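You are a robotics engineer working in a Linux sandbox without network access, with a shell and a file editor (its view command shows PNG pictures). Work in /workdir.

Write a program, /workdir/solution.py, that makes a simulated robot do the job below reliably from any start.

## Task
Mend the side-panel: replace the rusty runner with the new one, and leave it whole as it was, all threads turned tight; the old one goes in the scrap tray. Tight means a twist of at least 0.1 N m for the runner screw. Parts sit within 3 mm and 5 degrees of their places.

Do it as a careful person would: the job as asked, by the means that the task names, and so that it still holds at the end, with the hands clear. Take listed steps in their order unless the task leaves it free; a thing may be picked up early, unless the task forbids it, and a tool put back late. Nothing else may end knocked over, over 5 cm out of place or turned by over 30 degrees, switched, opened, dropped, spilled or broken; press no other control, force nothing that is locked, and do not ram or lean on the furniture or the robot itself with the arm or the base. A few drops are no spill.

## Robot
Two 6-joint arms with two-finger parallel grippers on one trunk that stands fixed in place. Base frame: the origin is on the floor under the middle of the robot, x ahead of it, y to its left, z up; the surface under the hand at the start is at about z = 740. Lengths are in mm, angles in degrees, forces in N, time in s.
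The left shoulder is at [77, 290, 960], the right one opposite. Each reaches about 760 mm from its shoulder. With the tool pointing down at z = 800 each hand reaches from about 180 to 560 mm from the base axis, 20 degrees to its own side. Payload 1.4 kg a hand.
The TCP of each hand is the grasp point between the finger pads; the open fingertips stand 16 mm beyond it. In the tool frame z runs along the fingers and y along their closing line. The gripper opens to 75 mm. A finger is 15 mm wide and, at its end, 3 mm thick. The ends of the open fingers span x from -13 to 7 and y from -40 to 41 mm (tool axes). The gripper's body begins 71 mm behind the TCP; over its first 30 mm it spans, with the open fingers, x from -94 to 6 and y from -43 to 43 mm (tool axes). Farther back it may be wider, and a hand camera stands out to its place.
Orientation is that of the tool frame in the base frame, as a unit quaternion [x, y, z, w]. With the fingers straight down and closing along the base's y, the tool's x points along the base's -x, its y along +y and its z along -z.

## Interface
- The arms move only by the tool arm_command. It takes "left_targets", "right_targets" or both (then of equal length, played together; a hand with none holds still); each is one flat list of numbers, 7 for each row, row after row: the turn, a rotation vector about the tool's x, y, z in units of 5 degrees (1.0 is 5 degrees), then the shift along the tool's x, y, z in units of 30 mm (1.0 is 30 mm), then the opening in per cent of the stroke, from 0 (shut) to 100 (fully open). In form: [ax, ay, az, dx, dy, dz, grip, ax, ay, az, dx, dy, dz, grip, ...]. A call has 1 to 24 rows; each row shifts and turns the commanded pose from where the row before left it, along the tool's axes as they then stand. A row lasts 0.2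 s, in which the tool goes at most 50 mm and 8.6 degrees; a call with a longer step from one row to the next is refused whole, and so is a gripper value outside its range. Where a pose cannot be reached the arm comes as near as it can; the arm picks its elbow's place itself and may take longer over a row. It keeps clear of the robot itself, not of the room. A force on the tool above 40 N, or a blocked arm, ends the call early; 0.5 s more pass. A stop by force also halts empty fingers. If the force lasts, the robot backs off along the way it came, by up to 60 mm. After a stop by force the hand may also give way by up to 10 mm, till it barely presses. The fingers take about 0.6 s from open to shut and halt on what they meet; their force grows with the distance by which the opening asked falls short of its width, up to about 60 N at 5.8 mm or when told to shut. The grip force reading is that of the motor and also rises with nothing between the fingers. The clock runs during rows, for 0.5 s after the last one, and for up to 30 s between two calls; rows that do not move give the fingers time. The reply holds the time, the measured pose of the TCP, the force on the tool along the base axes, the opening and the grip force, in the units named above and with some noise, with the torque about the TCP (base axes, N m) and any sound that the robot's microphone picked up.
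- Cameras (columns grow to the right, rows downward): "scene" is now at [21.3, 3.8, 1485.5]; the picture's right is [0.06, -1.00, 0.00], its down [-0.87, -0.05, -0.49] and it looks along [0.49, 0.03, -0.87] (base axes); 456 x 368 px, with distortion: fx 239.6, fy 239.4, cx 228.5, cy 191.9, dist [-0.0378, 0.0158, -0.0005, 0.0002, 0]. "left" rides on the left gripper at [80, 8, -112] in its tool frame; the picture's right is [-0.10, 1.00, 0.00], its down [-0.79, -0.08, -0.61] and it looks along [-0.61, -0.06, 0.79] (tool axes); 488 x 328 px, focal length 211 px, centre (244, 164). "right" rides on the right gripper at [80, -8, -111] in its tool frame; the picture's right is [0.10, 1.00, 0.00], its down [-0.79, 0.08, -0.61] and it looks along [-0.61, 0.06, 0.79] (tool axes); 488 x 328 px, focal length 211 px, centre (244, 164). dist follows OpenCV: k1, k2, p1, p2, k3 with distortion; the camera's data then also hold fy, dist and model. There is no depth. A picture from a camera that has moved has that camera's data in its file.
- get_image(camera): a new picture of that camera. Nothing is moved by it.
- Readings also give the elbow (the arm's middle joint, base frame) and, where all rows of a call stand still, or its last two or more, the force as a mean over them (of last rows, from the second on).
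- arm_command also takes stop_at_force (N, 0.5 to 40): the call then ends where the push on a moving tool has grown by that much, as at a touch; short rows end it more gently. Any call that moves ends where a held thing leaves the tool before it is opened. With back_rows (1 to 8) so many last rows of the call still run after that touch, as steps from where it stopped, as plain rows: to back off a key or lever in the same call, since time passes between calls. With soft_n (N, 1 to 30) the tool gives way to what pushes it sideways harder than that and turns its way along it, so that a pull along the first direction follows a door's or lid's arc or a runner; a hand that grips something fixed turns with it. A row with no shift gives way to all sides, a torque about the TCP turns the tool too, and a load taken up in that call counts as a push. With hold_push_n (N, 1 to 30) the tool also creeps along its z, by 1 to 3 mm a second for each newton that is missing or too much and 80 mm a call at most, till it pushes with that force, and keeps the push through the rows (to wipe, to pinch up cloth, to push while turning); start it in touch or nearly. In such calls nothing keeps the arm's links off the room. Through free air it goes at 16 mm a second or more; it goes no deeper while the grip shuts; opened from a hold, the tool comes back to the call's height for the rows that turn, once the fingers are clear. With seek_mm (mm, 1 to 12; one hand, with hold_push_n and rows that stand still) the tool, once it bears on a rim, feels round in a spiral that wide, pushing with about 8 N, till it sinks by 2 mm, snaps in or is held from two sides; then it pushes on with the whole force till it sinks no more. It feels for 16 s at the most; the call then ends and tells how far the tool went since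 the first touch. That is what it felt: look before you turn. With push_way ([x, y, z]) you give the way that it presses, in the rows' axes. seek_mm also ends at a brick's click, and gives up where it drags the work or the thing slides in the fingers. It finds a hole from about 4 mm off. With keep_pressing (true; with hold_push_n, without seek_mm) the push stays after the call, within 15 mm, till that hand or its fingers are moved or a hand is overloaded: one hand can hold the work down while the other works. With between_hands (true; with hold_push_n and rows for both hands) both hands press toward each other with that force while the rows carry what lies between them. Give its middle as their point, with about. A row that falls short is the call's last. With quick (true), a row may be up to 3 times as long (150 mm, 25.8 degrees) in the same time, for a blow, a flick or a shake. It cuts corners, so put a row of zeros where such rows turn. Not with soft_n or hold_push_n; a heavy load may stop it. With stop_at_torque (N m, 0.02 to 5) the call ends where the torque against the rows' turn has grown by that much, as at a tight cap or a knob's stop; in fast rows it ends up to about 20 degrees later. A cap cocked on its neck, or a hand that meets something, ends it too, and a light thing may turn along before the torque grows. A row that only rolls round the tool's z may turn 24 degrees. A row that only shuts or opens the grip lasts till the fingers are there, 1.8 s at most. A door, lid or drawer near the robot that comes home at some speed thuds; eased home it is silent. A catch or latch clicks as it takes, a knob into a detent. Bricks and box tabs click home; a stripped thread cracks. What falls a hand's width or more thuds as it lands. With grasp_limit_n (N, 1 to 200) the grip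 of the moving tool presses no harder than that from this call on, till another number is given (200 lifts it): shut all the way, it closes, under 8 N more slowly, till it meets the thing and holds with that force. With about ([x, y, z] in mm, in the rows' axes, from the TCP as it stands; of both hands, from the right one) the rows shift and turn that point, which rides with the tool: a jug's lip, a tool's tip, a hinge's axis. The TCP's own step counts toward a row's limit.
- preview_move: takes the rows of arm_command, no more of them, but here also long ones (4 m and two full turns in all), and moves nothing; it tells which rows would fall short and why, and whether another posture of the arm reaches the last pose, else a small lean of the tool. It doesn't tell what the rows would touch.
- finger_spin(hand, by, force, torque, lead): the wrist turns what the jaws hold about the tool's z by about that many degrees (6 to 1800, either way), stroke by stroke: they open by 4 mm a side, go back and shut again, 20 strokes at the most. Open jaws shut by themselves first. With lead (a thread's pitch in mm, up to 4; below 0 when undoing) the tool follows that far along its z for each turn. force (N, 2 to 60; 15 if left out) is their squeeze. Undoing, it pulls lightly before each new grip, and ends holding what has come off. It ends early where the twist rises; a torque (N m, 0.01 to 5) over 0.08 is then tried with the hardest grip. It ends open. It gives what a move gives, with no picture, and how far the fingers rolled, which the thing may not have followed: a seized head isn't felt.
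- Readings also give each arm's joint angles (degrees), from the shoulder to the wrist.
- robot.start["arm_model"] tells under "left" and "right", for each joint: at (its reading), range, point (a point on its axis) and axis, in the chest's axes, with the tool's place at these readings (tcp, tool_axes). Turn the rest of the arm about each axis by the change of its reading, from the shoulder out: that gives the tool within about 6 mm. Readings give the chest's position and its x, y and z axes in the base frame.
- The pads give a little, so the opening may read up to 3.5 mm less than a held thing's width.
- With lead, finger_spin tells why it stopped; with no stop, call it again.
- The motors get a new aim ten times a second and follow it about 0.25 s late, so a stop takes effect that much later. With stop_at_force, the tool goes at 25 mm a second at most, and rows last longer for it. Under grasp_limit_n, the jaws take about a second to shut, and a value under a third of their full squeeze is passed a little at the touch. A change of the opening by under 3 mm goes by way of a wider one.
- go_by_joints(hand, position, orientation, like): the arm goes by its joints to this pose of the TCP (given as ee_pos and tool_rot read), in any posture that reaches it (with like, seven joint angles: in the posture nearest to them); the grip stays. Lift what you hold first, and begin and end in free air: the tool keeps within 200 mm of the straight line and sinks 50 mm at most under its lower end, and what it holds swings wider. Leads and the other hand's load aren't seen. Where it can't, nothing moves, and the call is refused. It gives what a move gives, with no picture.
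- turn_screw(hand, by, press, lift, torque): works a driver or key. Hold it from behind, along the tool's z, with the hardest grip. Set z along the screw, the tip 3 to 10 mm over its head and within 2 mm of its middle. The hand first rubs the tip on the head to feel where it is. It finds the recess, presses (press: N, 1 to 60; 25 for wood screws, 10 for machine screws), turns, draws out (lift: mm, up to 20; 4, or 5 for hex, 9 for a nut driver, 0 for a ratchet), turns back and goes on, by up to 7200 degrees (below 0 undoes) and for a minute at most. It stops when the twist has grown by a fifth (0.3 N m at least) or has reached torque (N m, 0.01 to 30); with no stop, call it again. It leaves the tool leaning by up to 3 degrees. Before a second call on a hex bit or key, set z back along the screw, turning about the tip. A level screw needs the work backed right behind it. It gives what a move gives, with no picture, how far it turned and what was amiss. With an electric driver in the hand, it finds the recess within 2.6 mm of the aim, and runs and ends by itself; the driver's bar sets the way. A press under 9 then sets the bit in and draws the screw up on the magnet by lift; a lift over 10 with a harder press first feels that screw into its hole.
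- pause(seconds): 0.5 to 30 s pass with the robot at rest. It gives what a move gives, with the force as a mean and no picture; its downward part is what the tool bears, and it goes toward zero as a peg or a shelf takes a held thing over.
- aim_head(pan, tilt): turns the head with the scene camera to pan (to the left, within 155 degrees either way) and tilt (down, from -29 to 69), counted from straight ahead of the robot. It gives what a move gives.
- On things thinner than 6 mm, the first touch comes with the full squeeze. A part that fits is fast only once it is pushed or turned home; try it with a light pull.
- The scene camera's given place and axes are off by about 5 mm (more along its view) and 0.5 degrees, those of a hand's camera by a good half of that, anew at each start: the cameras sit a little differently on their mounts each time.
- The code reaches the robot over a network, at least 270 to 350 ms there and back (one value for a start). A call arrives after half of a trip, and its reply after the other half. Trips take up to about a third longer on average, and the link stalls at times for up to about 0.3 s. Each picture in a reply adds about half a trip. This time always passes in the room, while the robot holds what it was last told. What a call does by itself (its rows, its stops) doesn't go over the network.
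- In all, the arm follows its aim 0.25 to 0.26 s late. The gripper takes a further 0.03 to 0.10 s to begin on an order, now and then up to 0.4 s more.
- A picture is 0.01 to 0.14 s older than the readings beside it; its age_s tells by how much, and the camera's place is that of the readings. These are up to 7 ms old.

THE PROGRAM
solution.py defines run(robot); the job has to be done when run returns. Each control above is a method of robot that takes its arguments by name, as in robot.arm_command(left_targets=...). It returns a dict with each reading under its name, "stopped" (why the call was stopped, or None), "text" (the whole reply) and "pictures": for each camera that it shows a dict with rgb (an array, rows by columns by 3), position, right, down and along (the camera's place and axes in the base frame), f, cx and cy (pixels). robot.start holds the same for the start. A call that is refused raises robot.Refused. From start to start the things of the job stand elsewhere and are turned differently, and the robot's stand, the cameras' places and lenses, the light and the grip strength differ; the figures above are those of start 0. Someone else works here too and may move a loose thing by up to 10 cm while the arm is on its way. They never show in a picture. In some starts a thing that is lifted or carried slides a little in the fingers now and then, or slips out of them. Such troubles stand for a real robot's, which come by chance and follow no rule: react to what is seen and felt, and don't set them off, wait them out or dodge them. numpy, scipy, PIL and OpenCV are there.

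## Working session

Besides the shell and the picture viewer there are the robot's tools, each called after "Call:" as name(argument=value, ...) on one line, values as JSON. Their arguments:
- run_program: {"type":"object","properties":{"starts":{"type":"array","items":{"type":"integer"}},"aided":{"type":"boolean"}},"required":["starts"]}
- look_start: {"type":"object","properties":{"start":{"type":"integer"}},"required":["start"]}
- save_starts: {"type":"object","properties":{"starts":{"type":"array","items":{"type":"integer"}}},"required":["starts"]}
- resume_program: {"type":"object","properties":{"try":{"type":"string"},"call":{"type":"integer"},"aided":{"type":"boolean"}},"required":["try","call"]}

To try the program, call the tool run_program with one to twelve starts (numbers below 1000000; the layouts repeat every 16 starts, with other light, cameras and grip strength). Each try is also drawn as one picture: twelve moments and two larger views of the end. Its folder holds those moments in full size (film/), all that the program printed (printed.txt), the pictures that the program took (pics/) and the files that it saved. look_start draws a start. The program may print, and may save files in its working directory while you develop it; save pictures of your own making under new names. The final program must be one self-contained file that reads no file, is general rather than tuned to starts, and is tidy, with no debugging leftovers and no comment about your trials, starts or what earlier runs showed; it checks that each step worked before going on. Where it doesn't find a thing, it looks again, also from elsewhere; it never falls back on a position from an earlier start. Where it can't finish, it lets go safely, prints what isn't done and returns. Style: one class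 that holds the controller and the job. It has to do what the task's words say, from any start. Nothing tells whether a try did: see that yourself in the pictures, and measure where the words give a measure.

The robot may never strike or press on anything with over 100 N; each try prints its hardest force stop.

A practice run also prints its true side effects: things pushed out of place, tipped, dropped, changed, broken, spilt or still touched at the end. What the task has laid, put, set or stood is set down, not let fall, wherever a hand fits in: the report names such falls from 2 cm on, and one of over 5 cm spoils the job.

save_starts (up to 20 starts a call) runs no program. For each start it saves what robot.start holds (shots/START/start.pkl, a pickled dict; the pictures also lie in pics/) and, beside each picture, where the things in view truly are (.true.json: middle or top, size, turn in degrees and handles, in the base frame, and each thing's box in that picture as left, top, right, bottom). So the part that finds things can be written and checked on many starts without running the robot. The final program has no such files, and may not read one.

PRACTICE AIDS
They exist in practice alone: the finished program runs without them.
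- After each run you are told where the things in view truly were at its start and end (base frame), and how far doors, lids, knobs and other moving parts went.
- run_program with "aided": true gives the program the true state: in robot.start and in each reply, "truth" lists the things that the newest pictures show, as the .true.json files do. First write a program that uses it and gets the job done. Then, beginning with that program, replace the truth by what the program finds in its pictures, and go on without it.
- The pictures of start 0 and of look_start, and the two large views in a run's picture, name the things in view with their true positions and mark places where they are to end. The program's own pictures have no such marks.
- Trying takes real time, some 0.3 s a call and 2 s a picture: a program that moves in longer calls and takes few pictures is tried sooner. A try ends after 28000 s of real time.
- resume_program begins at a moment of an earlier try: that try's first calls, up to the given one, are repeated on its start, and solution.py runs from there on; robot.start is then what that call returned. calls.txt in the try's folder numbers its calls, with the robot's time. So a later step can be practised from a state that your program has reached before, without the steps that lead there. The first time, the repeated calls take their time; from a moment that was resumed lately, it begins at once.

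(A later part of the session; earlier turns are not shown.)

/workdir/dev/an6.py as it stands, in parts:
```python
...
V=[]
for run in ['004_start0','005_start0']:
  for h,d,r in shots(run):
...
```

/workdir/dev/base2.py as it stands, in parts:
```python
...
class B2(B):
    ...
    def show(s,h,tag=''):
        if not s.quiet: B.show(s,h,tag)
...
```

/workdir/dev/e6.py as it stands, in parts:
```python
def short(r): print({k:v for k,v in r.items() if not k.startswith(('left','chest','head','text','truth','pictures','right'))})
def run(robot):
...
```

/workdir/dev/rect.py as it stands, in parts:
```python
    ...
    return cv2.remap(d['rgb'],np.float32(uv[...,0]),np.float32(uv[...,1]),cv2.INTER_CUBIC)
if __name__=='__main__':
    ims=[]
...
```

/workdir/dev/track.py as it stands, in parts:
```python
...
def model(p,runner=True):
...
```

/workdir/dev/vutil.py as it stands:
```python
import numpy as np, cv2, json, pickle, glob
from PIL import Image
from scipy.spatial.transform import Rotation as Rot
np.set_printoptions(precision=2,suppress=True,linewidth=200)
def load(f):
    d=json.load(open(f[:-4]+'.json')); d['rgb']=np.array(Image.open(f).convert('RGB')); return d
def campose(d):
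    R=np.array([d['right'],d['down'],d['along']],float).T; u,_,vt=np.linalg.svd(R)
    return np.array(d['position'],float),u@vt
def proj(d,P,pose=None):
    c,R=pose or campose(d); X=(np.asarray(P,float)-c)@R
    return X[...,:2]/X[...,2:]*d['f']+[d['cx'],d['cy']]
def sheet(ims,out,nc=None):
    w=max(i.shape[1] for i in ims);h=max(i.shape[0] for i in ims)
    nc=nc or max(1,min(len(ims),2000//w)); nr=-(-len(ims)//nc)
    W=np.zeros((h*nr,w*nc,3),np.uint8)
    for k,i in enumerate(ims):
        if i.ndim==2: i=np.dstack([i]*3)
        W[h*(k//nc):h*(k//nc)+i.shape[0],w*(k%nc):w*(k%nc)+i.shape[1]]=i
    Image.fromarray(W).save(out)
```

View /workdir/view/a.png

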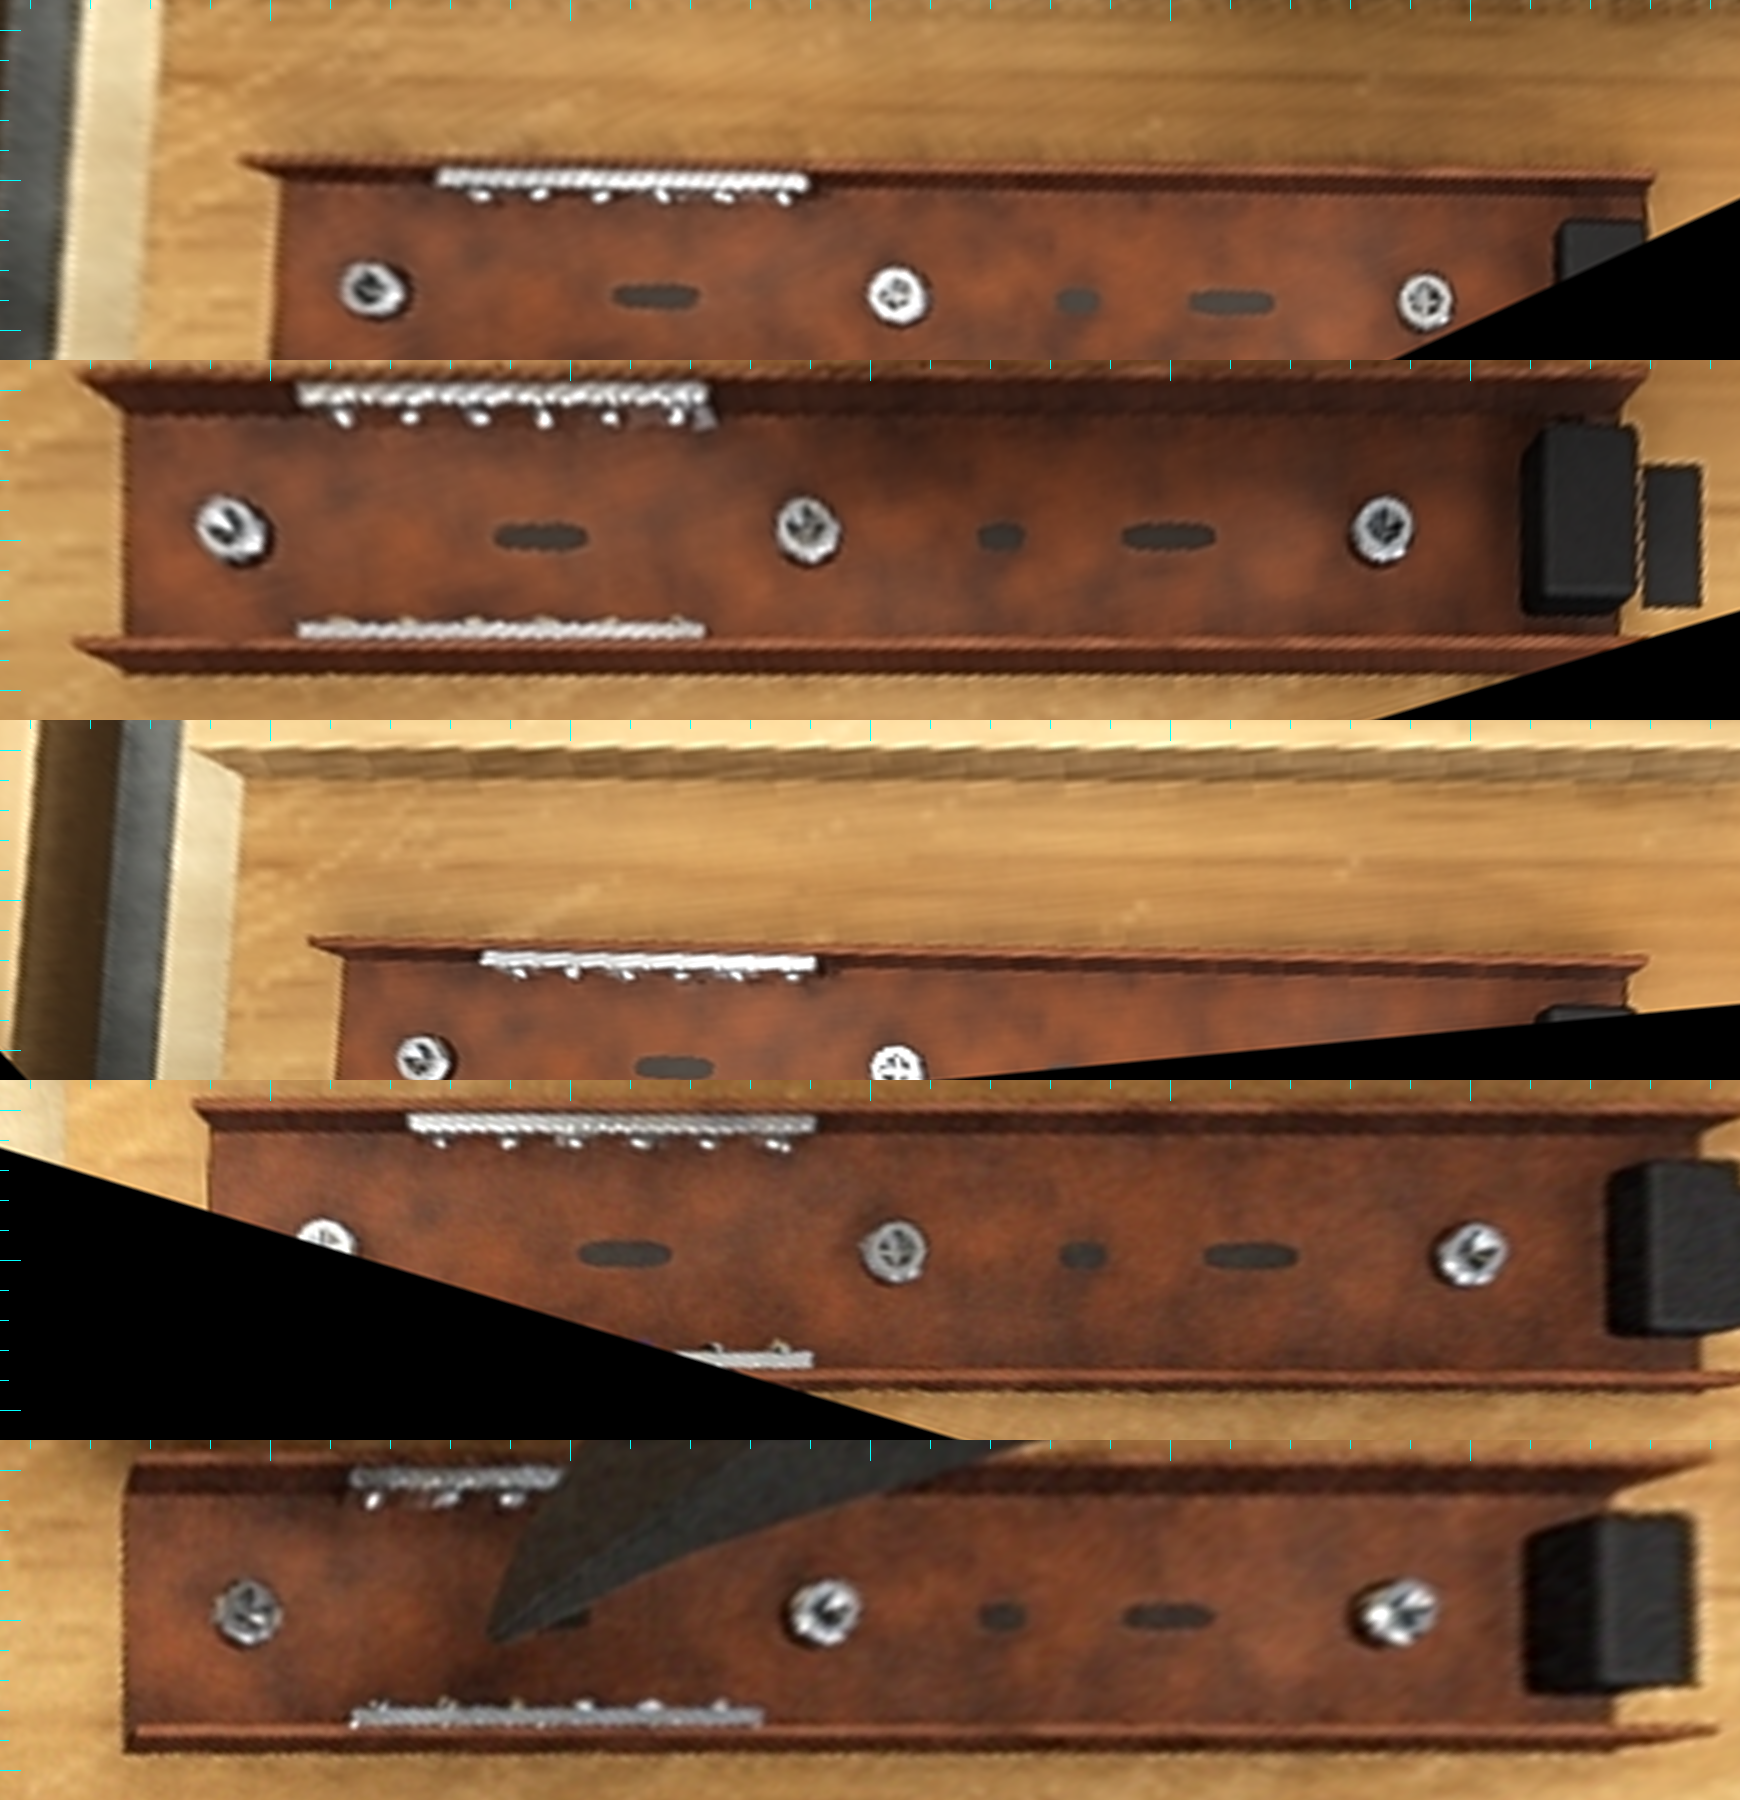

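```bash
mkdir -p /workdir/src; cd /workdir; cat > src/a_head.py <<'EOF'
"""Mend the side-panel: swap its rusty runner for the new one.

The screws are turned with the fingertips and wait in the screw stand meanwhile.
Places are given in the jig's frame (origin on the table under the panel's middle,
y along the panel); the hand cameras keep each arm's model true to that frame.
"""
import cv2
import numpy as np
from scipy.spatial.transform import Rotation

HANDS = ("left", "right")
JOINTS = [0, 1, 3, 4, 5, 6]
TABLE_Z = 740.0
BOARD = 27.0                    # heights over the table
FLOOR = BOARD + 1.5
STAND = 18.0
SEAT = np.array([-25.0, 0.0, BOARD])
SCREW_YS = (-85.0, 10.0, 105.0)
STAND_HOLES = [(-34.0, 224.0), (0.0, 224.0), (34.0, 224.0)]

# Looks: log brightness and log red-to-blue, counted from the table's.
TABLE, PINE, OAK, RAIL = (0, 0), (0.45, 0.35), (0.15, 0.75), (0.35, 0.55)
RUST, STEEL, BLACK, PAINT = (-0.45, 0.65), (0.3, -0.12), (-0.9, 0), (-0.55, 0.1)
SHINE, RED, PINK = (0.4, -0.05), (-0.2, 0.9), (0.1, 0.65)


def frame(rot=None, pos=(0, 0, 0)):
    pose = np.eye(4)
    pose[:3, :3], pose[:3, 3] = np.eye(3) if rot is None else rot, pos
    return pose


def spin(degrees):
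    """Rotation matrix of a rotation vector in degrees."""
    return cv2.Rodrigues(np.radians(np.asarray(degrees, float)))[0]


def flat(x, y, z=0.0, yaw=0.0):
    return frame(spin([0, 0, yaw]), (x, y, z))


def nudge(step):
    """Pose of a shift in mm and a rotation vector in degrees; apart() undoes it."""
    return frame(spin(step[3:]), step[:3])


def apart(pose):
    return np.r_[pose[:3, 3], Rotation.from_matrix(pose[:3, :3]).as_rotvec(degrees=True)]


def inv(pose):
    return frame(pose[:3, :3].T, -pose[:3, :3].T @ pose[:3, 3])


def carry(pose, points):
    return np.asarray(points, float) @ pose[:3, :3].T + pose[:3, 3]


def wrap(degrees):
    return (degrees + 180) % 360 - 180


def yaw_of(pose):
    return np.degrees(np.arctan2(pose[1, 0], pose[0, 0]))


def pointing(azimuth, lean):
    """Tool axes with the fingers down, leaning toward the azimuth, the camera behind them."""
    return spin([0, 0, azimuth]) @ spin([0, -lean, 0]) @ np.diag([-1.0, 1.0, -1.0])


def box(x0, x1, y0, y1, z0, z1, look, at=(0, 0, 0)):
    return np.r_[np.minimum((x0, y0, z0), (x1, y1, z1)) + at,
                 np.maximum((x0, y0, z0), (x1, y1, z1)) + at, look]


def jig_boxes():
    boxes = [box(-85, 85, -172, 172, 0, 9, PINE), box(-63, 63, -150, 150, 9, BOARD, OAK),
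             box(33, 63, -150, 150, BOARD, 43, RAIL), box(-62, 62, 206, 242, 0, STAND, RAIL),
             box(-37, -13, -139, -129, BOARD, BOARD + 0.1, PAINT)]
    for end in (-1, 1):
        boxes.append(box(-85, 85, 150 * end, 172 * end, 9, 20, PINE))
        boxes += [box(63 * s, 85 * s, 110 * end, 150 * end, 9, 20, PINE) for s in (-1, 1)]
    return boxes


def runner_boxes(look, at=(0, 0, 0)):
    """A runner about the middle of its underside, with its stop toward -y."""
    boxes = [box(-22.5, 22.5, -125, 125, 0, 1.5, look, at), box(-16, 16, -122, -108, 1.5, 12, BLACK, at)]
    boxes += [box(-2.3, 2.3, y - half, y + half, 1.5, 1.6, PAINT, at) for y, half in ((55, 7), (-22, 3.3), (-50, 7))]
    for side in (-1, 1):
        boxes.append(box(21 * side, 22.5 * side, -125, 125, 1.5, 12.5, look, at))
        boxes.append(box(18.5 * side, 21 * side, 28, 96, 7, 9.5, SHINE, at))
    return boxes


def shape(boxes, rings=(), ground=TABLE):
    """Points along the edges of boxes and of level rings (x, y, z, radius, contrast inward)."""
    boxes, rows = np.array(boxes), []
    for low, high in zip(boxes[:, :3], boxes[:, 3:6]):
        for axis in range(3):
            length = high[axis] - low[axis]
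            if length < 4:
                continue
            count = max(2, int(length / 5))
            for first in (low, high):
                for second in (low, high) if high[2] - low[2] > 0.5 else (high,):
                    points = np.zeros((count, 8))
                    points[:, axis] = low[axis] + length * (np.arange(count) + 0.75) / (count + 0.5)
                    one, other = [k for k in range(3) if k != axis]
                    points[:, one], points[:, other], points[:, 3 + axis] = first[one], second[other], 1
                    rows.append(points)
    for x, y, z, radius, *contrast in rings:
        for angle in np.arange(10) * np.pi / 5:
            c, s = np.cos(angle), np.sin(angle)
            rows.append([[x + radius * c, y + radius * s, z, s, -c, 0, *contrast]])
    rows = np.concatenate(rows)
    rows = rows[np.unique(rows[:, :6].round(1), axis=0, return_index=True)[1]]
    return {"boxes": boxes, "points": rows[:, :3], "along": rows[:, 3:6], "contrast": rows[:, 6:], "ground": ground}


class Failed(Exception):
    """A step did not work and cannot be made good."""


class Mender:
EOF
cat > src/c_vision.py <<'EOF'
    # ------------------------------------------------------------------ pictures

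    @staticmethod
    def project(view, camera, points):
        seen = (np.asarray(points, float) - camera[:3, 3]) @ camera[:3, :3]
        return seen[..., :2] / np.maximum(seen[..., 2:], 1) * view["f"] + view["centre"]

    @staticmethod
    def sample(image, pixels):
        pixels = np.float32(pixels - 0.5)
        return cv2.remap(image, pixels[..., 0], pixels[..., 1], cv2.INTER_LINEAR)

    @staticmethod
    def slopes(view, blur):
        """Slopes of brightness and warmth, scaled so that a step reads about its height."""
        if blur not in view["slopes"]:
            free = np.float32(~view["mask"])[..., None]
            looks = cv2.GaussianBlur(view["looks"] * free, (0, 0), blur)
            looks /= cv2.GaussianBlur(free, (0, 0), blur)[..., None] + 1e-4
            both = [cv2.Sobel(looks, cv2.CV_32F, k, 1 - k, ksize=1) for k in (1, 0)]
            inner = cv2.erode(free, np.ones((3, 3)), borderValue=0)[..., None]
            view["slopes"][blur] = np.dstack(both) * inner * np.float32(1.25 * np.hypot(blur, 0.9))
        return view["slopes"][blur]

    @staticmethod
    def cast(body, eye, targets):
        """Where rays first meet a body (1 is at the target), and how it looks there."""
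        rays = targets - eye + 1e-9
        low, high = ((body["boxes"][:, None, k:k + 3] - eye) / rays for k in (0, 3))
        enter = np.minimum(low, high)
        reach = np.where((enter.max(2) < np.maximum(low, high).min(2)) & (enter.max(2) > 0), enter.max(2), np.inf)
        first, each = reach.argmin(0), np.arange(len(rays))
        looks = body["boxes"][first, 6:] - np.outer(enter[first, each].argmax(1) < 2, (0.45, 0))
        reach = reach[first, each]
        return reach, np.where(np.isfinite(reach)[:, None], looks, body["ground"])

    def edges(self, view, body, camera):
        """The edge points that should show, their normals in the picture and their contrast."""
        eye, points, along = camera[:3, 3], body["points"], body["along"]
        depth = (points - eye) @ camera[:3, 2]
        across = np.cross(along, points - eye)
        across *= (1.2 * depth / view["f"] / np.linalg.norm(across, axis=1))[:, None]
        contrast = self.cast(body, eye, points + across)[1] - self.cast(body, eye, points - across)[1]
        contrast = np.where(body["contrast"].any(1)[:, None], body["contrast"], contrast)
        size = np.linalg.norm(contrast, axis=1)
        keep = (size > 0.2) & (depth > 30) & ((1 - self.cast(body, eye, points)[0]) * depth < 0.3)
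        points, along, across = points[keep], along[keep], across[keep]
        pixels = self.project(view, camera, points)
        normals = (self.project(view, camera, points + along) - pixels) @ [[0, 1], [-1, 0]]
        normals *= np.sign(((self.project(view, camera, points + across) - pixels) * normals).sum(1))[:, None]
        normals /= np.linalg.norm(normals, axis=1)[:, None] + 1e-9
        return points, normals, contrast[keep] / size[keep, None]

    @staticmethod
    def strength(slopes, normals, contrast):
        """From 0 to 1: how well the slopes agree with an edge of this direction and contrast."""
        dx, dy = (slopes[..., k] * contrast[..., 0] + slopes[..., k + 1] * contrast[..., 1] for k in (0, 2))
        step = dx * normals[..., 0] + dy * normals[..., 1]
        return step, np.maximum(step - np.abs(dx * normals[..., 1] - dy * normals[..., 0]), 0)

    def pixel_rates(self, view, camera, points, normals):
        """Pixels that each edge point moves along its normal for each unit of a nudge of the camera."""
        seen = (points - camera[:3, 3]) @ camera[:3, :3]
        depth = seen[:, 2:]
        rate = np.c_[normals / depth, -(normals * seen[:, :2]).sum(1)[:, None] / depth ** 2] @ camera[:3, :3].T
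        return -view["f"] * np.c_[rate, np.radians(np.cross(points, rate))]

    def in_sight(self, view, pixels):
        return self.sample(view["clear"], pixels[None])[0] > 0.99

    def search(self, view, body, camera, spread, count=500):
        """Coarse to fine random search for the nudges of the camera under which the body fits best."""
        points, normals, contrast = self.edges(view, body, camera)
        values, axes = np.linalg.eigh(spread)
        root = axes * np.sqrt(np.maximum(values, 0))
        near = np.all(np.abs(self.project(view, camera, points) - view["centre"]) < view["centre"] + 20, axis=1)
        if near.sum() < 20:
            return [np.zeros(6)]
        pick = self.random.permutation(np.flatnonzero(near))[:300]
        points, normals, contrast = points[pick], normals[pick], contrast[pick]
        width = np.sqrt(((self.pixel_rates(view, camera, points, normals) @ root) ** 2).sum(1).mean())
        best, scale = np.zeros((1, 6)), 1.4
        while True:
            tries = np.r_[best, best[self.random.integers(len(best), size=count)]
                          + scale * self.random.normal(size=(count, 6))]
            steps = tries @ root.T
            turns = Rotation.from_rotvec(steps[:, 3:], degrees=True).as_matrix()
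            pixels = self.project(view, camera, (points - steps[:, None, :3]) @ turns)
            blur = 2.0 ** np.clip(round(np.log2(width * scale / 3)), 0, 3)
            fit = self.strength(self.sample(self.slopes(view, blur), pixels), normals, contrast)[1]
            score = (fit / (fit + 0.15)).sum(1) - 0.5 * (tries ** 2).sum(1)
            best = tries[np.argsort(-score)[:25]]
            if width * scale < 1.2:
                return best[[0, 3, 12]] @ root.T
            scale *= 0.68

    def refine(self, view, body, camera, spread, step):
        """Draws the edges onto the picture: the nudge, its spread, and the points that fit and show."""
        slopes, know = self.slopes(view, 0.7), np.linalg.inv(spread + 1e-6 * np.eye(6))
        for reach in (3.5, 2.5, 2, 1.5, 1.5):
            moved = nudge(step) @ camera
            points, normals, contrast = self.edges(view, body, moved)
            pixels = self.project(view, moved, points)
            shown = self.in_sight(view, pixels) if len(points) else np.zeros(0, bool)
            if shown.sum() < 15:
                return step, spread, 0.0, 1
            points, normals, contrast, pixels = (a[shown] for a in (points, normals, contrast, pixels))
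            offsets, each = np.arange(-reach - 1, reach + 1.1, 0.5), np.arange(len(points))
            rise, fit = self.strength(self.sample(slopes, pixels[:, None] + offsets[:, None] * normals[:, None]),
                                      normals[:, None], contrast[:, None])
            peak = (rise[:, 2:-2] >= rise[:, 1:-3]) & (rise[:, 2:-2] > rise[:, 3:-1])
            fit = peak * (fit / (fit + 0.08))[:, 2:-2]
            at = (fit * np.exp(-(offsets[2:-2] / reach) ** 2)).argmax(1)
            around = at[:, None] + np.arange(5)
            hump = np.maximum(rise[each[:, None], around] - 0.6 * rise[each, at + 2][:, None], 0) + 1e-9
            miss, fit = (hump * offsets[around]).sum(1) / hump.sum(1), fit[each, at]
            rates, change = self.pixel_rates(view, moved, points, normals), np.zeros(6)
            for _ in range(4):
                left = miss - rates @ change
                weight = 1.5 * fit ** 2 / (1 + (left / (0.3 * reach + 0.2)) ** 2) ** 2
                sure = rates.T @ (rates * weight[:, None]) + know
                change = np.linalg.solve(sure, rates.T @ (weight * miss) - know @ step)
            step = apart(nudge(change) @ nudge(step))
        return step, np.linalg.inv(sure), (fit * np.exp(-(left / 0.9) ** 2)).sum(), len(points)

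    def fit(self, view, body, camera, spread):
        """Fits a body, from a camera pose in the body's frame that is known within this spread."""
        fits = [self.refine(view, body, camera, spread, step) for step in self.search(view, body, camera, spread)]
        return max(fits, key=lambda found: found[2])

    def prepare(self, picture):
        rgb = picture["rgb"]
        if "dist" in picture:
            lens = np.array([[picture["f"], 0, picture["cx"] - 0.5], [0, picture["fy"], picture["cy"] - 0.5], [0, 0, 1]])
            plain = lens.copy()
            plain[1, 1] = picture["f"]
            rgb = cv2.undistort(rgb, lens, np.asarray(picture["dist"], float), None, plain)
        colour = np.float32(rgb) + 25
        axes = Rotation.from_matrix(np.array([picture[k] for k in ("right", "down", "along")], float).T)
        view = {"rgb": rgb, "f": picture["f"], "centre": np.array([picture["cx"], picture["cy"]]),
                "looks": np.dstack([np.log(colour.mean(2)), np.log(colour[..., 0] / colour[..., 2])]),
                "given": frame(axes.as_matrix(), picture["position"])}
        return self.masked(view, [])

    def masked(self, view, solids, margin=4):
        """The view less the outlines of these solids, each a set of corners in the camera's frame."""
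        mask = np.uint8(view.get("mask", np.zeros(view["rgb"].shape[:2])))
        for corners in solids:
            outline = cv2.convexHull(np.int32(self.project(view, np.eye(4), corners)))
            cv2.fillConvexPoly(mask, outline, 1)
            cv2.polylines(mask, [outline], True, 1, 2 * margin + 1)
        clear = cv2.erode(np.float32(mask == 0), np.ones((7, 7)), borderValue=0)
        return {**view, "mask": mask > 0, "clear": clear, "slopes": {}}

    @staticmethod
    def hand_solids(gap):
        """The fingers and the gripper's body, in the tool's frame."""
        def slab(x0, x1, inner, thick, z, side):
            return [(x, side * y, z) for x in (x0, x1) for y in (inner, inner + thick)]
        solids = [slab(-75, 8, -52, 104, -60, 1) + slab(-75, 8, -52, 104, -100, 1)]
        for side in (-1, 1):
            middle = slab(-28, 9, gap / 2, 9, -12, side)
            solids += [slab(-5, 7, gap / 2, 3, 17, side) + middle, middle + slab(-80, 11, gap / 2, 25, -58, side)]
        return solids

EOF
cat > src/b_arm.py <<'EOF'
    def __init__(self, robot):
        self.robot = robot
        self.now = dict(robot.start)
        self.random = np.random.default_rng(1)
        self.chain = {hand: self.read_chain(robot.start["arm_model"][hand]) for hand in HANDS}
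        self.aim = {hand: self.reading(hand) for hand in HANDS}
        self.grip = {hand: min(100.0, self.gap(hand) / 0.75) for hand in HANDS}
        # What is estimated: the jig's place, and each arm's joint offsets, joint play and camera mount.
        self.state = np.zeros(40)
        self.part = {hand: {name: slice(4 + 18 * k + 6 * n, 10 + 18 * k + 6 * n)
                            for n, name in enumerate(("offset", "play", "mount"))} for k, hand in enumerate(HANDS)}
        arm = [0.7, 1.0, 1.2, 3.0, 2.5, 2.5] + list(PLAY) + [2.0, 2.0, 2.5, 0.3, 0.3, 0.3]
        self.spread = np.diag(np.square([8.0, 8.0, 2.0, 1.0] + 2 * arm))
        self.seen_at = {hand: self.joints(hand) for hand in HANDS}
        self.mount = {}
        self.on_panel = runner_boxes(RUST, SEAT)
        self.heads = {(SEAT[0], y): FLOOR + 3 for y in SCREW_YS}

    # ------------------------------------------------------------------ the arms' models

    def read_chain(self, model):
        chest = frame(np.array(self.now["chest axes"], float).T, self.now["chest position"])
        axes = np.array(model["axis"], float)[JOINTS] @ chest[:3, :3].T
        tool = frame(Rotation.from_matrix(np.array(model["tool_axes"]).T).as_matrix(), model["tcp"])
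        return {"at": np.array(model["at"])[JOINTS], "range": np.array(model["range"])[JOINTS], "tool": chest @ tool,
                "point": carry(chest, model["point"])[JOINTS], "axis": axes / np.linalg.norm(axes, axis=1)[:, None]}

    def forward(self, hand, angles):
        """The tool's pose in the base frame, and its shift and turn for a degree of each joint."""
        chain, pose, points, axes = self.chain[hand], np.eye(4), [], []
        for point, axis, angle in zip(chain["point"], chain["axis"], angles - chain["at"]):
            points.append(carry(pose, point))
            axes.append(pose[:3, :3] @ axis)
            turn = spin(axis * angle)
            pose = pose @ frame(turn, point - turn @ point)
        pose = pose @ chain["tool"]
        return pose, np.c_[np.radians(np.cross(axes, pose[:3, 3] - points)), axes].T

    def inverse(self, hand, pose, angles, margin=0.0):
        """Joint angles for a pose in the base frame, and by how many mm they miss it."""
        low, high = self.chain[hand]["range"].T
        weight = np.array([1, 1, 1, 3.5, 3.5, 3.5])
        for _ in range(40):
            here, rates = self.forward(hand, angles)
            miss = weight * np.r_[pose[:3, 3] - here[:3, 3], apart(pose @ inv(here))[3:]]
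            rates = weight[:, None] * rates
            change = np.linalg.solve(rates.T @ rates + 0.03 * np.eye(6), rates.T @ miss)
            moved = np.clip(angles + change * min(1, 25 / (np.abs(change).max() + 1e-9)), low + margin, high - margin)
            if np.abs(moved - angles).max() < 0.002:
                break
            angles = moved
        return angles, np.linalg.norm(miss)

    def reading(self, hand):
        return frame(Rotation.from_quat(self.now[hand + "_tool_rot"]).as_matrix(), self.now[hand + "_ee_pos"])

    def joints(self, hand):
        return self.inverse(hand, self.reading(hand), np.array(self.now[hand + "_joint angles"])[JOINTS])[0]

    def gap(self, hand):
        return self.now[hand + "_finger_gap"]

    def jig(self, state):
        return flat(state[0], state[1], TABLE_Z + state[2], state[3])

    def slack(self, hand, state):
        return state[self.part[hand]["offset"]] + state[self.part[hand]["play"]]

    def tool_at(self, hand, angles, state):
        """Where the tool truly is, in the jig's frame, when the joints read these angles."""
        return inv(self.jig(state)) @ self.forward(hand, angles + self.slack(hand, state))[0]

    def tool(self, hand):
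        return self.tool_at(hand, self.joints(hand), self.state)

    def lens(self, hand, state):
        """The hand camera's pose in the tool's frame."""
        return self.mount[hand] @ nudge(state[self.part[hand]["mount"]])

    def age(self, hand):
        """The farther an arm has moved since its last picture, the less that picture tells."""
        angles, part = self.joints(hand), self.part[hand]
        way = np.abs(angles - self.seen_at[hand])
        self.seen_at[hand] = angles
        keep = np.ones(len(self.state))
        keep[part["play"]] = np.exp(-0.05 - way / 2 - way.max() / 30)
        self.state *= keep
        self.spread *= np.outer(keep, keep)
        self.spread[part["play"], part["play"]] += np.diag(PLAY ** 2 * (1 - keep[part["play"]] ** 2))
        self.spread[part["offset"], part["offset"]] += np.eye(6) * DRIFT ** 2 * way.max()

    def expect(self, predict):
        """A pose that follows from the state, and its nudge for a unit of each of the state's parts."""
        pose = predict(self.state)
        units = 1e-3 * np.eye(len(self.state))
        return pose, 1e3 * np.array([apart(predict(self.state + unit) @ inv(pose)) for unit in units]).T

    def learn(self, predict, rates, pose, spread):
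        """Takes in that the predicted pose is this one, now known within this spread."""
        before = rates @ self.spread @ rates.T
        gain = self.spread @ rates.T @ np.linalg.inv(before)
        for _ in range(4):
            self.state = self.state + gain @ apart(pose @ inv(predict(self.state)))
        self.spread = self.spread - gain @ (before - spread) @ gain.T
        self.spread = (self.spread + self.spread.T) / 2

    def fixture(self):
        """The jig, the stand and the panel with what is on them now."""
        rings = [(x, y, z, 5.3, 0.3, -0.5) for (x, y), z in self.heads.items()]
        rings += [(x, y, STAND, 2.5, -1, -0.3) for x, y in STAND_HOLES if (x, y) not in self.heads]
        return shape(jig_boxes() + self.on_panel, rings)

    def take_in(self, hand, picture, held=()):
        """Corrects the arm's model by the jig's edges in a hand's picture; tells how many of them fit."""
        view = self.prepare(picture)
        self.mount.setdefault(hand, inv(self.reading(hand)) @ view["given"])
        self.age(hand)
        angles, to_lens = self.joints(hand), inv(self.lens(hand, self.state))
        view = self.masked(view, [carry(to_lens, solid) for solid in self.hand_solids(self.gap(hand)) + list(held)])

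        def predict(state):
            return self.tool_at(hand, angles, state) @ self.lens(hand, state)

        camera, rates = self.expect(predict)
        body, spread = self.fixture(), rates @ self.spread @ rates.T
        for widen in (1, 4, 9):
            step, after, good, shown = self.fit(view, body, camera, widen * spread)
            view["found"] = good > 25 and good > 0.42 * shown
            if view["found"]:
                self.spread *= 1
                self.learn(predict, rates, nudge(step) @ camera, after)
                break
        view["camera"], view["score"] = predict(self.state), (good, shown, widen)
        view["step"] = (nudge(step) @ camera @ to_lens)[:3, 3] - (camera @ to_lens)[:3, 3]
        return view

EOF
sed -i 's/^TABLE_Z = 740.0/PLAY = np.array([0.12, 0.15, 0.2, 0.25, 0.25, 0.3])     # degrees\nDRIFT = 0.015\nTABLE_Z = 740.0/' src/a_head.py
cat > dev/replay.py <<'EOF'
import sys,time; sys.path.insert(0,'/workdir/dev')
from vutil import *
import glob
exec(''.join(open(f).read() for f in sorted(glob.glob('/workdir/src/[a-x]_*.py'))))
class Fake:
    def __init__(s,st): s.start=st
def draw(m,view,body,cam,k=2):
    im=cv2.resize(view['rgb'],None,fx=k,fy=k,interpolation=cv2.INTER_CUBIC); P,n,c=m.edges(view,body,cam); uv=m.project(view,cam,P)
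    if len(P):
      for u in np.int32(uv[m.in_sight(view,uv)]*k): im[u[1],u[0]]=(0,255,0)
    return im
def replay(run,pxy,show=True):
    log=pickle.load(open(f'/workdir/runs/{run}/log.pkl','rb')); m=Mender(Fake(log[0][1])); m.state[:2]=np.array(pxy)+[4,-5]; V=[]
    for name,r in log:
        m.now.update(r)
        for h,d in (r.get('pictures') or {}).items():
            if h=='scene': continue
            t=time.time(); v=m.take_in(h,d); v['hand']=h; v['body']=m.fixture(); v['tool']=m.tool(h); v['gap']=m.gap(h); v['q']=m.joints(h); V.append(v)
            if show: print(len(V)-1,h[0],m.tool(h)[:3,3].round(0),'%.0f/%d w%d'%v['score'],v['found'],'step',v['step'].round(1),'slack',m.slack(h,m.state),'mount',m.state[m.part[h]['mount']][:3].round(1),m.state[:4].round(1),'%.1fs'%(time.time()-t))
    return m,V
if __name__=='__main__':
    m,V=replay('004_start0',(440,-20))
    sheet([draw(m,v,v['body'],v['camera'],1)[:230] for v in V],'/workdir/view/a.png')
EOF
python3 dev/replay.py
```

```text
0 r [-154. -129.  256.] 731/1062 w1 True step [-0.7  7.7  5. ] slack [ 0.36 -1.18 -0.51 -3.41  0.99 -0.74] mount [ 0.2 -0.7 -0.7] [457.4 -26.1   0.1   0.4] 0.6s
1 l [-138.  163.  227.] 660/1018 w1 True step [15.2 -0.1 -5. ] slack [-0.62  1.87 -0.59  1.81 -1.33  1.28] mount [-0.2  2.   1.5] [445.6 -21.2   0.1   2.3] 0.6s
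2 r [  8. -23. 175.] 559/929 w1 True step [8.6 7.8 4.7] slack [ 1.26 -2.31 -0.27 -5.88  0.41 -1.7 ] mount [-0.8 -2.3 -1.5] [447.4 -20.   -0.1   2.2] 0.5s
3 r [ -9.  10. 116.] 554/980 w9 True step [-20.4 -11.9 -22.8] slack [ 1.51 -0.38  4.54 -6.24  0.75 -1.06] mount [ -3.1  -0.9 -13.4] [445.8 -20.6  -1.7   1.4] 1.5s
4 r [ 50. -21. 132.] 362/619 w9 True step [15.5  6.8 16.4] slack [ 1.09 -3.23  3.41 -9.24  0.67 -0.87] mount [  0.   -1.4 -13.9] [442.1 -21.2  -1.    0.9] 1.5s
5 r [-33. -88.  72.] 532/844 w4 True step [-22.6 -12.4  -5.8] slack [  0.18  -3.85  12.47 -13.39   0.3   -1.77] mount [  6.3   3.3 -21.2] [442.9 -20.3  -9.9   1.5] 1.0s
6 r [-31. -86.  75.] 164/399 w9 False step [11.  15.2 -4.8] slack [  0.26  -3.84  11.38 -13.52   0.24  -1.82] mount [  6.3   3.3 -21.2] [442.9 -20.3  -9.9   1.5] 1.5s
7 r [-28. -90.  71.] 374/677 w1 True step [ 8.3  0.9 -5.2] slack [ -0.21  -2.85   9.99 -12.8    0.17  -1.56] mount [ 12.1   0.8 -20.8] [440.8 -16.6  -7.6   0.8] 0.5s
8 r [-15.   9.  82.] 311/727 w1 True step [ 3.  -0.7 -0.5] slack [ -0.42  -2.97   9.7  -12.25  -0.05  -1.98] mount [ 10.5   0.  -20.8] [440.2 -18.6  -7.2   1. ] 0.5s
9 r [ -7.  64. 103.] 288/619 w4 True step [ 2.4 10.8  1.1] slack [  0.38  -2.46   7.57 -10.25   0.19  -2.11] mount [  5.7  -1.4 -13.4] [443.7 -20.7  -8.4   1.7] 1.1s
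10 r [-22. -75.  62.] 418/867 w1 True step [ 6.4  4.1 -0.7] slack [  0.76  -2.08   6.49 -10.3    0.95  -1.99] mount [  3.8  -0.7 -11.4] [444.9 -20.3  -7.    1.8] 0.6s
11 l [-61. 158. 164.] 446/820 w1 True step [ 6.6  2.1 -1. ] slack [-1.    2.5  -0.25  0.73 -1.08  0.75] mount [ 1.7 -0.4 -0.4] [443.6 -18.9  -6.7   2. ] 0.6s
12 l [-61. 158. 164.] 452/826 w1 True step [0.2 0.  0.1] slack [-1.    2.5  -0.28  0.77 -1.07  0.77] mount [ 1.7 -0.4 -0.4] [443.5 -18.8  -6.7   2. ] 0.5s
13 r [-61. -33. 146.] 680/1100 w1 True step [-1.3 -0.8  0. ] slack [ 0.85 -2.22  6.76 -9.21  0.81 -1.75] mount [  3.8  -0.4 -11.6] [443.9 -18.9  -6.9   2.1] 0.6s
14 l [-61. 158. 165.] 435/828 w1 True step [0.2 0.  0.1] slack [-0.99  2.53 -0.3   0.73 -1.08  0.91] mount [ 1.7 -0.4 -0.5] [443.8 -18.8  -6.9   2.1] 0.5s
15 l [  7.  86. 151.] 469/909 w1 True step [ 2.3  6.  -0.4] slack [-1.77  2.45 -0.12  1.49 -1.44 -0.48] mount [ 1.8 -0.1  1.6] [442.9 -17.8  -7.3   1.9] 0.6s
16 l [ 20.  33. 130.] 384/743 w1 True step [2.4 0.8 3.4] slack [-1.96  2.   -0.45  1.81 -1.59 -1.1 ] mount [ 1.2 -0.6  2.7] [442.2 -17.1  -7.    1.9] 0.7s
17 l [ 30. 128. 120.] 360/718 w1 True step [ 1.8 -1.8  2.5] slack [-1.91  1.75 -0.36  1.62 -1.58 -0.4 ] mount [ 1.  -0.9  2.7] [441.6 -16.5  -6.7   2. ] 0.6s
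18 l [-25. 118.  84.] 549/938 w1 True step [ 1.  -0.6  1. ] slack [-2.03  1.89 -0.6   2.03 -1.81 -0.6 ] mount [ 0.8 -0.7  2.8] [441.5 -16.6  -6.1   2. ] 0.5s
19 l [-25. 120.  81.] 254/498 w1 True step [1.2 1.4 1.2] slack [-2.18  1.78 -0.55  2.13 -1.5  -0.56] mount [ 0.6 -1.2  2.8] [441.1 -16.1  -6.2   2. ] 0.5s
20 l [ 10. 174. 101.] 419/781 w1 True step [ 0.1 -4.5  1.4] slack [-1.8   1.73 -0.92  2.34 -1.9  -0.38] mount [ 0.  -2.1  3.1] [440.8 -15.9  -5.8   2.2] 0.5s
21 l [ -2. 223.  84.] 222/422 w1 True step [-1.7 -1.8 -1.1] slack [-1.78  1.85 -0.61  2.32 -2.02 -0.5 ] mount [-0.  -2.4  3. ] [440.6 -15.6  -5.9   2.2] 0.6s
22 l [ -1. 228.  83.] 164/276 w1 True step [-0.1 -0.7  0.1] slack [-1.86  1.76 -0.7   2.29 -1.91 -0.1 ] mount [ 0.1 -2.2  3. ] [440.6 -15.6  -5.8   2.2] 0.5s
23 l [-21.  23.  91.] 348/621 w1 True step [3.6 2.  2.4] slack [-2.21  1.45 -0.7   2.41 -1.54 -0.66] mount [ 0.3 -2.1  3. ] [440.  -14.9  -5.6   2.1] 0.5s
24 r [-20. -78.  64.] 476/925 w1 True step [ 4.9  1.  -0.4] slack [ 1.63 -2.09  5.99 -9.55  1.22 -1.2 ] mount [  3.   -0.6 -11.6] [440.3 -14.7  -5.    2.2] 0.6s
```

```bash
cd /workdir; python3 - <<'EOF'
import re
s=open('src/b_arm.py').read()
a=s.index("        body, spread = self.fixture(), rates"); b=s.index('        view["camera"], view["score"]')
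s=s[:a]+'''        body, play, known = self.fixture(), self.part[hand]["play"], self.spread
        for widen in (0, 0.7, 2):
            self.spread = known.copy()
            self.spread[play, play] += widen ** 2 * np.eye(6)
            step, after, good, shown = self.fit(view, body, camera, rates @ self.spread @ rates.T)
            view["found"] = good > 25 and good > 0.42 * shown
            if view["found"]:
                self.learn(predict, rates, nudge(step) @ camera, after)
                break
        else:
            self.spread = known
'''+s[b:]
open('src/b_arm.py','w').write(s)
EOF
sed -i "s/'slack',m.slack(h,m.state),/'q',m.joints(h).round().astype(int),'slack',m.slack(h,m.state),/; s/w%d/w%g/" dev/replay.py; python3 dev/replay.py | head -12; sed -n 1,14p runs/004_start0/printed.txt
```

```text
0 r [-154. -129.  256.] 731/1062 w0 True step [-0.7  7.7  5. ] q [27  8 93 79 90 27] slack [ 0.36 -1.18 -0.51 -3.41  0.99 -0.74] mount [ 0.2 -0.7 -0.7] [457.4 -26.1   0.1   0.4] 1.0s
1 l [-138.  163.  227.] 660/1018 w0 True step [15.2 -0.1 -5. ] q [29 12 93 74 89 29] slack [-0.62  1.87 -0.59  1.81 -1.33  1.28] mount [-0.2  2.   1.5] [445.6 -21.2   0.1   2.3] 0.9s
2 r [  8. -23. 175.] 559/929 w0 True step [8.6 7.8 4.7] q [31 57 38 86 90 11] slack [ 1.26 -2.31 -0.27 -5.88  0.41 -1.7 ] mount [-0.8 -2.3 -1.5] [447.4 -20.   -0.1   2.2] 0.8s
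3 r [-12.   8. 122.] 537/979 w0.7 True step [-19.9 -11.2 -22.6] q [35 50 56 65 94 25] slack [ 1.55 -1.32  4.66 -5.39  0.73 -1.3 ] mount [-1.7 -1.4 -6.3] [447.  -19.9  -0.7   1.8] 1.7s
4 r [ 45. -21. 138.] 363/619 w0 True step [8.8 4.4 7.6] q [28 67 28 86 90 28] slack [ 1.29 -2.98  1.32 -7.68  0.7  -1.36] mount [-0.3 -1.8 -5.9] [445.8 -19.9  -0.6   1.6] 0.9s
5 r [-40. -85.  86.] 531/832 w2 True step [-30.8 -18.  -10.6] q [28 45 76 58 90  8] slack [  0.99  -7.    12.36 -10.75   0.75  -1.41] mount [ 0.5 -1.  -7.2] [446.  -19.7  -1.7   1.7] 2.3s
6 r [-25. -75.  84.] 207/487 w0 True step [-11.6  -7.2 -12.3] q [ 33  43  82  56  90 -46] slack [ 1.05 -2.18  4.22 -7.25  0.51 -1.33] mount [ 1.9 -1.2 -7. ] [445.  -19.6  -1.5   1.5] 0.8s
7 r [-30. -76.  83.] 424/722 w0 True step [-7.1 -4.4 -3.2] q [24 42 83 56 90 53] slack [ 0.96 -2.29  4.51 -7.12  0.3  -1.92] mount [ 0.7 -0.2 -7. ] [445.7 -19.7  -2.1   1.7] 0.8s
8 r [-27.  19.  91.] 393/687 w0 True step [-6.1 -3.9 -4.3] q [39 53 61 61 90  0] slack [ 1.13 -2.12  4.96 -6.99  0.58 -1.14] mount [ 1.1  0.  -7.8] [445.7 -19.   -2.2   1.4] 0.7s
9 r [-13.  67. 105.] 344/620 w0 True step [-2.2 -2.1 -2.5] q [42 48 68 45 88 -7] slack [ 1.18 -2.07  4.77 -6.93  0.84 -1.34] mount [ 1.2  0.2 -7.7] [445.9 -18.9  -2.2   1.5] 0.7s
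10 r [-26. -72.  65.] 488/794 w0 True step [ 0.9  1.3 -0.6] q [28 47 78 55 90  8] slack [ 1.42 -1.93  4.17 -6.98  1.   -1.09] mount [ 1.   0.4 -7.5] [445.9 -18.6  -1.3   1.4] 0.7s
11 l [-61. 158. 162.] 443/816 w0 True step [ 5.3  2.6 -0.8] q [ 19  12 109  45  58 -67] slack [-1.39  2.33 -1.06  1.95 -1.06  0.05] mount [ 1.8  0.9 -0.8] [444.3 -16.9  -1.    1.7] 0.7s
#1 t=1.5  left p [330.  259.2 930.4] err [ 0.  -0.8  0.4] [0.3 0.4 0.3] F [0.4, -0.3, 0.4] T [0.04, 0.04, 0.04] gap 75.0 0.1 None
#2 t=3.6  right p [437.1 -63.7 899.7] err [-2.9 -3.7 -0.3] [-0.4  0.9 -0.5] F [-1.9, -1.0, -0.5] T [0.0, 0.04, -0.01] gap 75.0 0.1 None
#4 t=5.6  right p [437.6 -22.3 871.6] err [-2.4 -2.3 -8.4] [-0.2  1.2  0.1] F [0.4, -0.1, 1.2] T [-0.02, 0.01, 0.01] gap 75.0 0.1 None
#6 t=7.6  right p [467.7 -62.2 861.8] err [-2.3 -2.2  1.8] [-0.5  0.2  0.3] F [-3.7, -1.1, 0.0] T [-0.02, 0.0, 0.03] gap 75.0 0.0 None
#8 t=9.6  right p [ 418.2 -104.5  828. ] err [ 3.2  0.5 -2. ] [ 0.2 -0.9 -0.1] F [1.1, 0.5, 0.2] T [-0.02, 0.0, -0.03] gap 75.0 0.1 None
#10 t=12.7  right p [ 414.6 -106.8  825.4] err [-0.4 -1.8 -4.6] [-0.3  0.4 -0.6] F [1.0, 1.7, -0.8] T [0.0, -0.02, -0.01] gap 75.0 0.2 None
#12 t=17.4  right p [ 413.3 -104.3  824.8] err [-1.7  0.7 -5.2] [-0.2  0.6  0.7] F [2.6, 0.4, -0.3] T [-0.03, 0.03, 0.0] gap 75.0 0.1 None
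#14 t=20.9  right p [415.5 -11.6 834.3] err [ 0.5 -1.6  4.3] [ 0.3 -0.5 -0.4] F [-2.1, -0.5, -0.2] T [0.04, -0.01, -0.04] gap 75.0 0.0 None
#16 t=23.0  right p [429.6  36.9 844.1] err [-0.4 -3.1 -5.9] [-0.6  0.4 -0.7] F [2.6, 2.4, -0.6] T [-0.03, 0.0, 0.0] gap 75.0 0.0 None
#18 t=25.6  right p [ 416.2 -101.9  809. ] err [ 1.2  3.1 -1. ] [ 0.5 -0.4  0.4] F [-0.3, 0.1, 0.1] T [0.01, 0.02, 0.0] gap 75.0 0.0 None
#20 t=27.6  right p [ 411.3 -104.8  891.8] err [-3.7  0.2 -8.2] [-0.1  0.8  0.5] F [-0.1, -0.9, -1.1] T [0.02, -0.02, 0.03] gap 75.0 0.1 None
#21 t=29.1  right p [380.5 -60.8 895.4] err [ 0.5 -0.8 -4.6] [0.  0.8 0.3] F [1.3, 0.8, 0.1] T [0.04, 0.02, 0.01] gap 75.0 0.0 None
#22 t=32.5  left p [379.6 133.3 910.1] err [-0.4  3.3  0.1] [ 0.4 -0.7  0.7] F [-1.4, 0.5, -1.1] T [0.0, -0.01, 0.06] gap 75.0 0.0 None
#24 t=35.1  right p [379.4 -60.7 895.5] err [-0.6 -0.7 -4.5] [-0.2  0.7  0. ] F [0.5, -0.2, -0.6] T [0.02, -0.04, 0.0] gap 11.3 0.0 None
```

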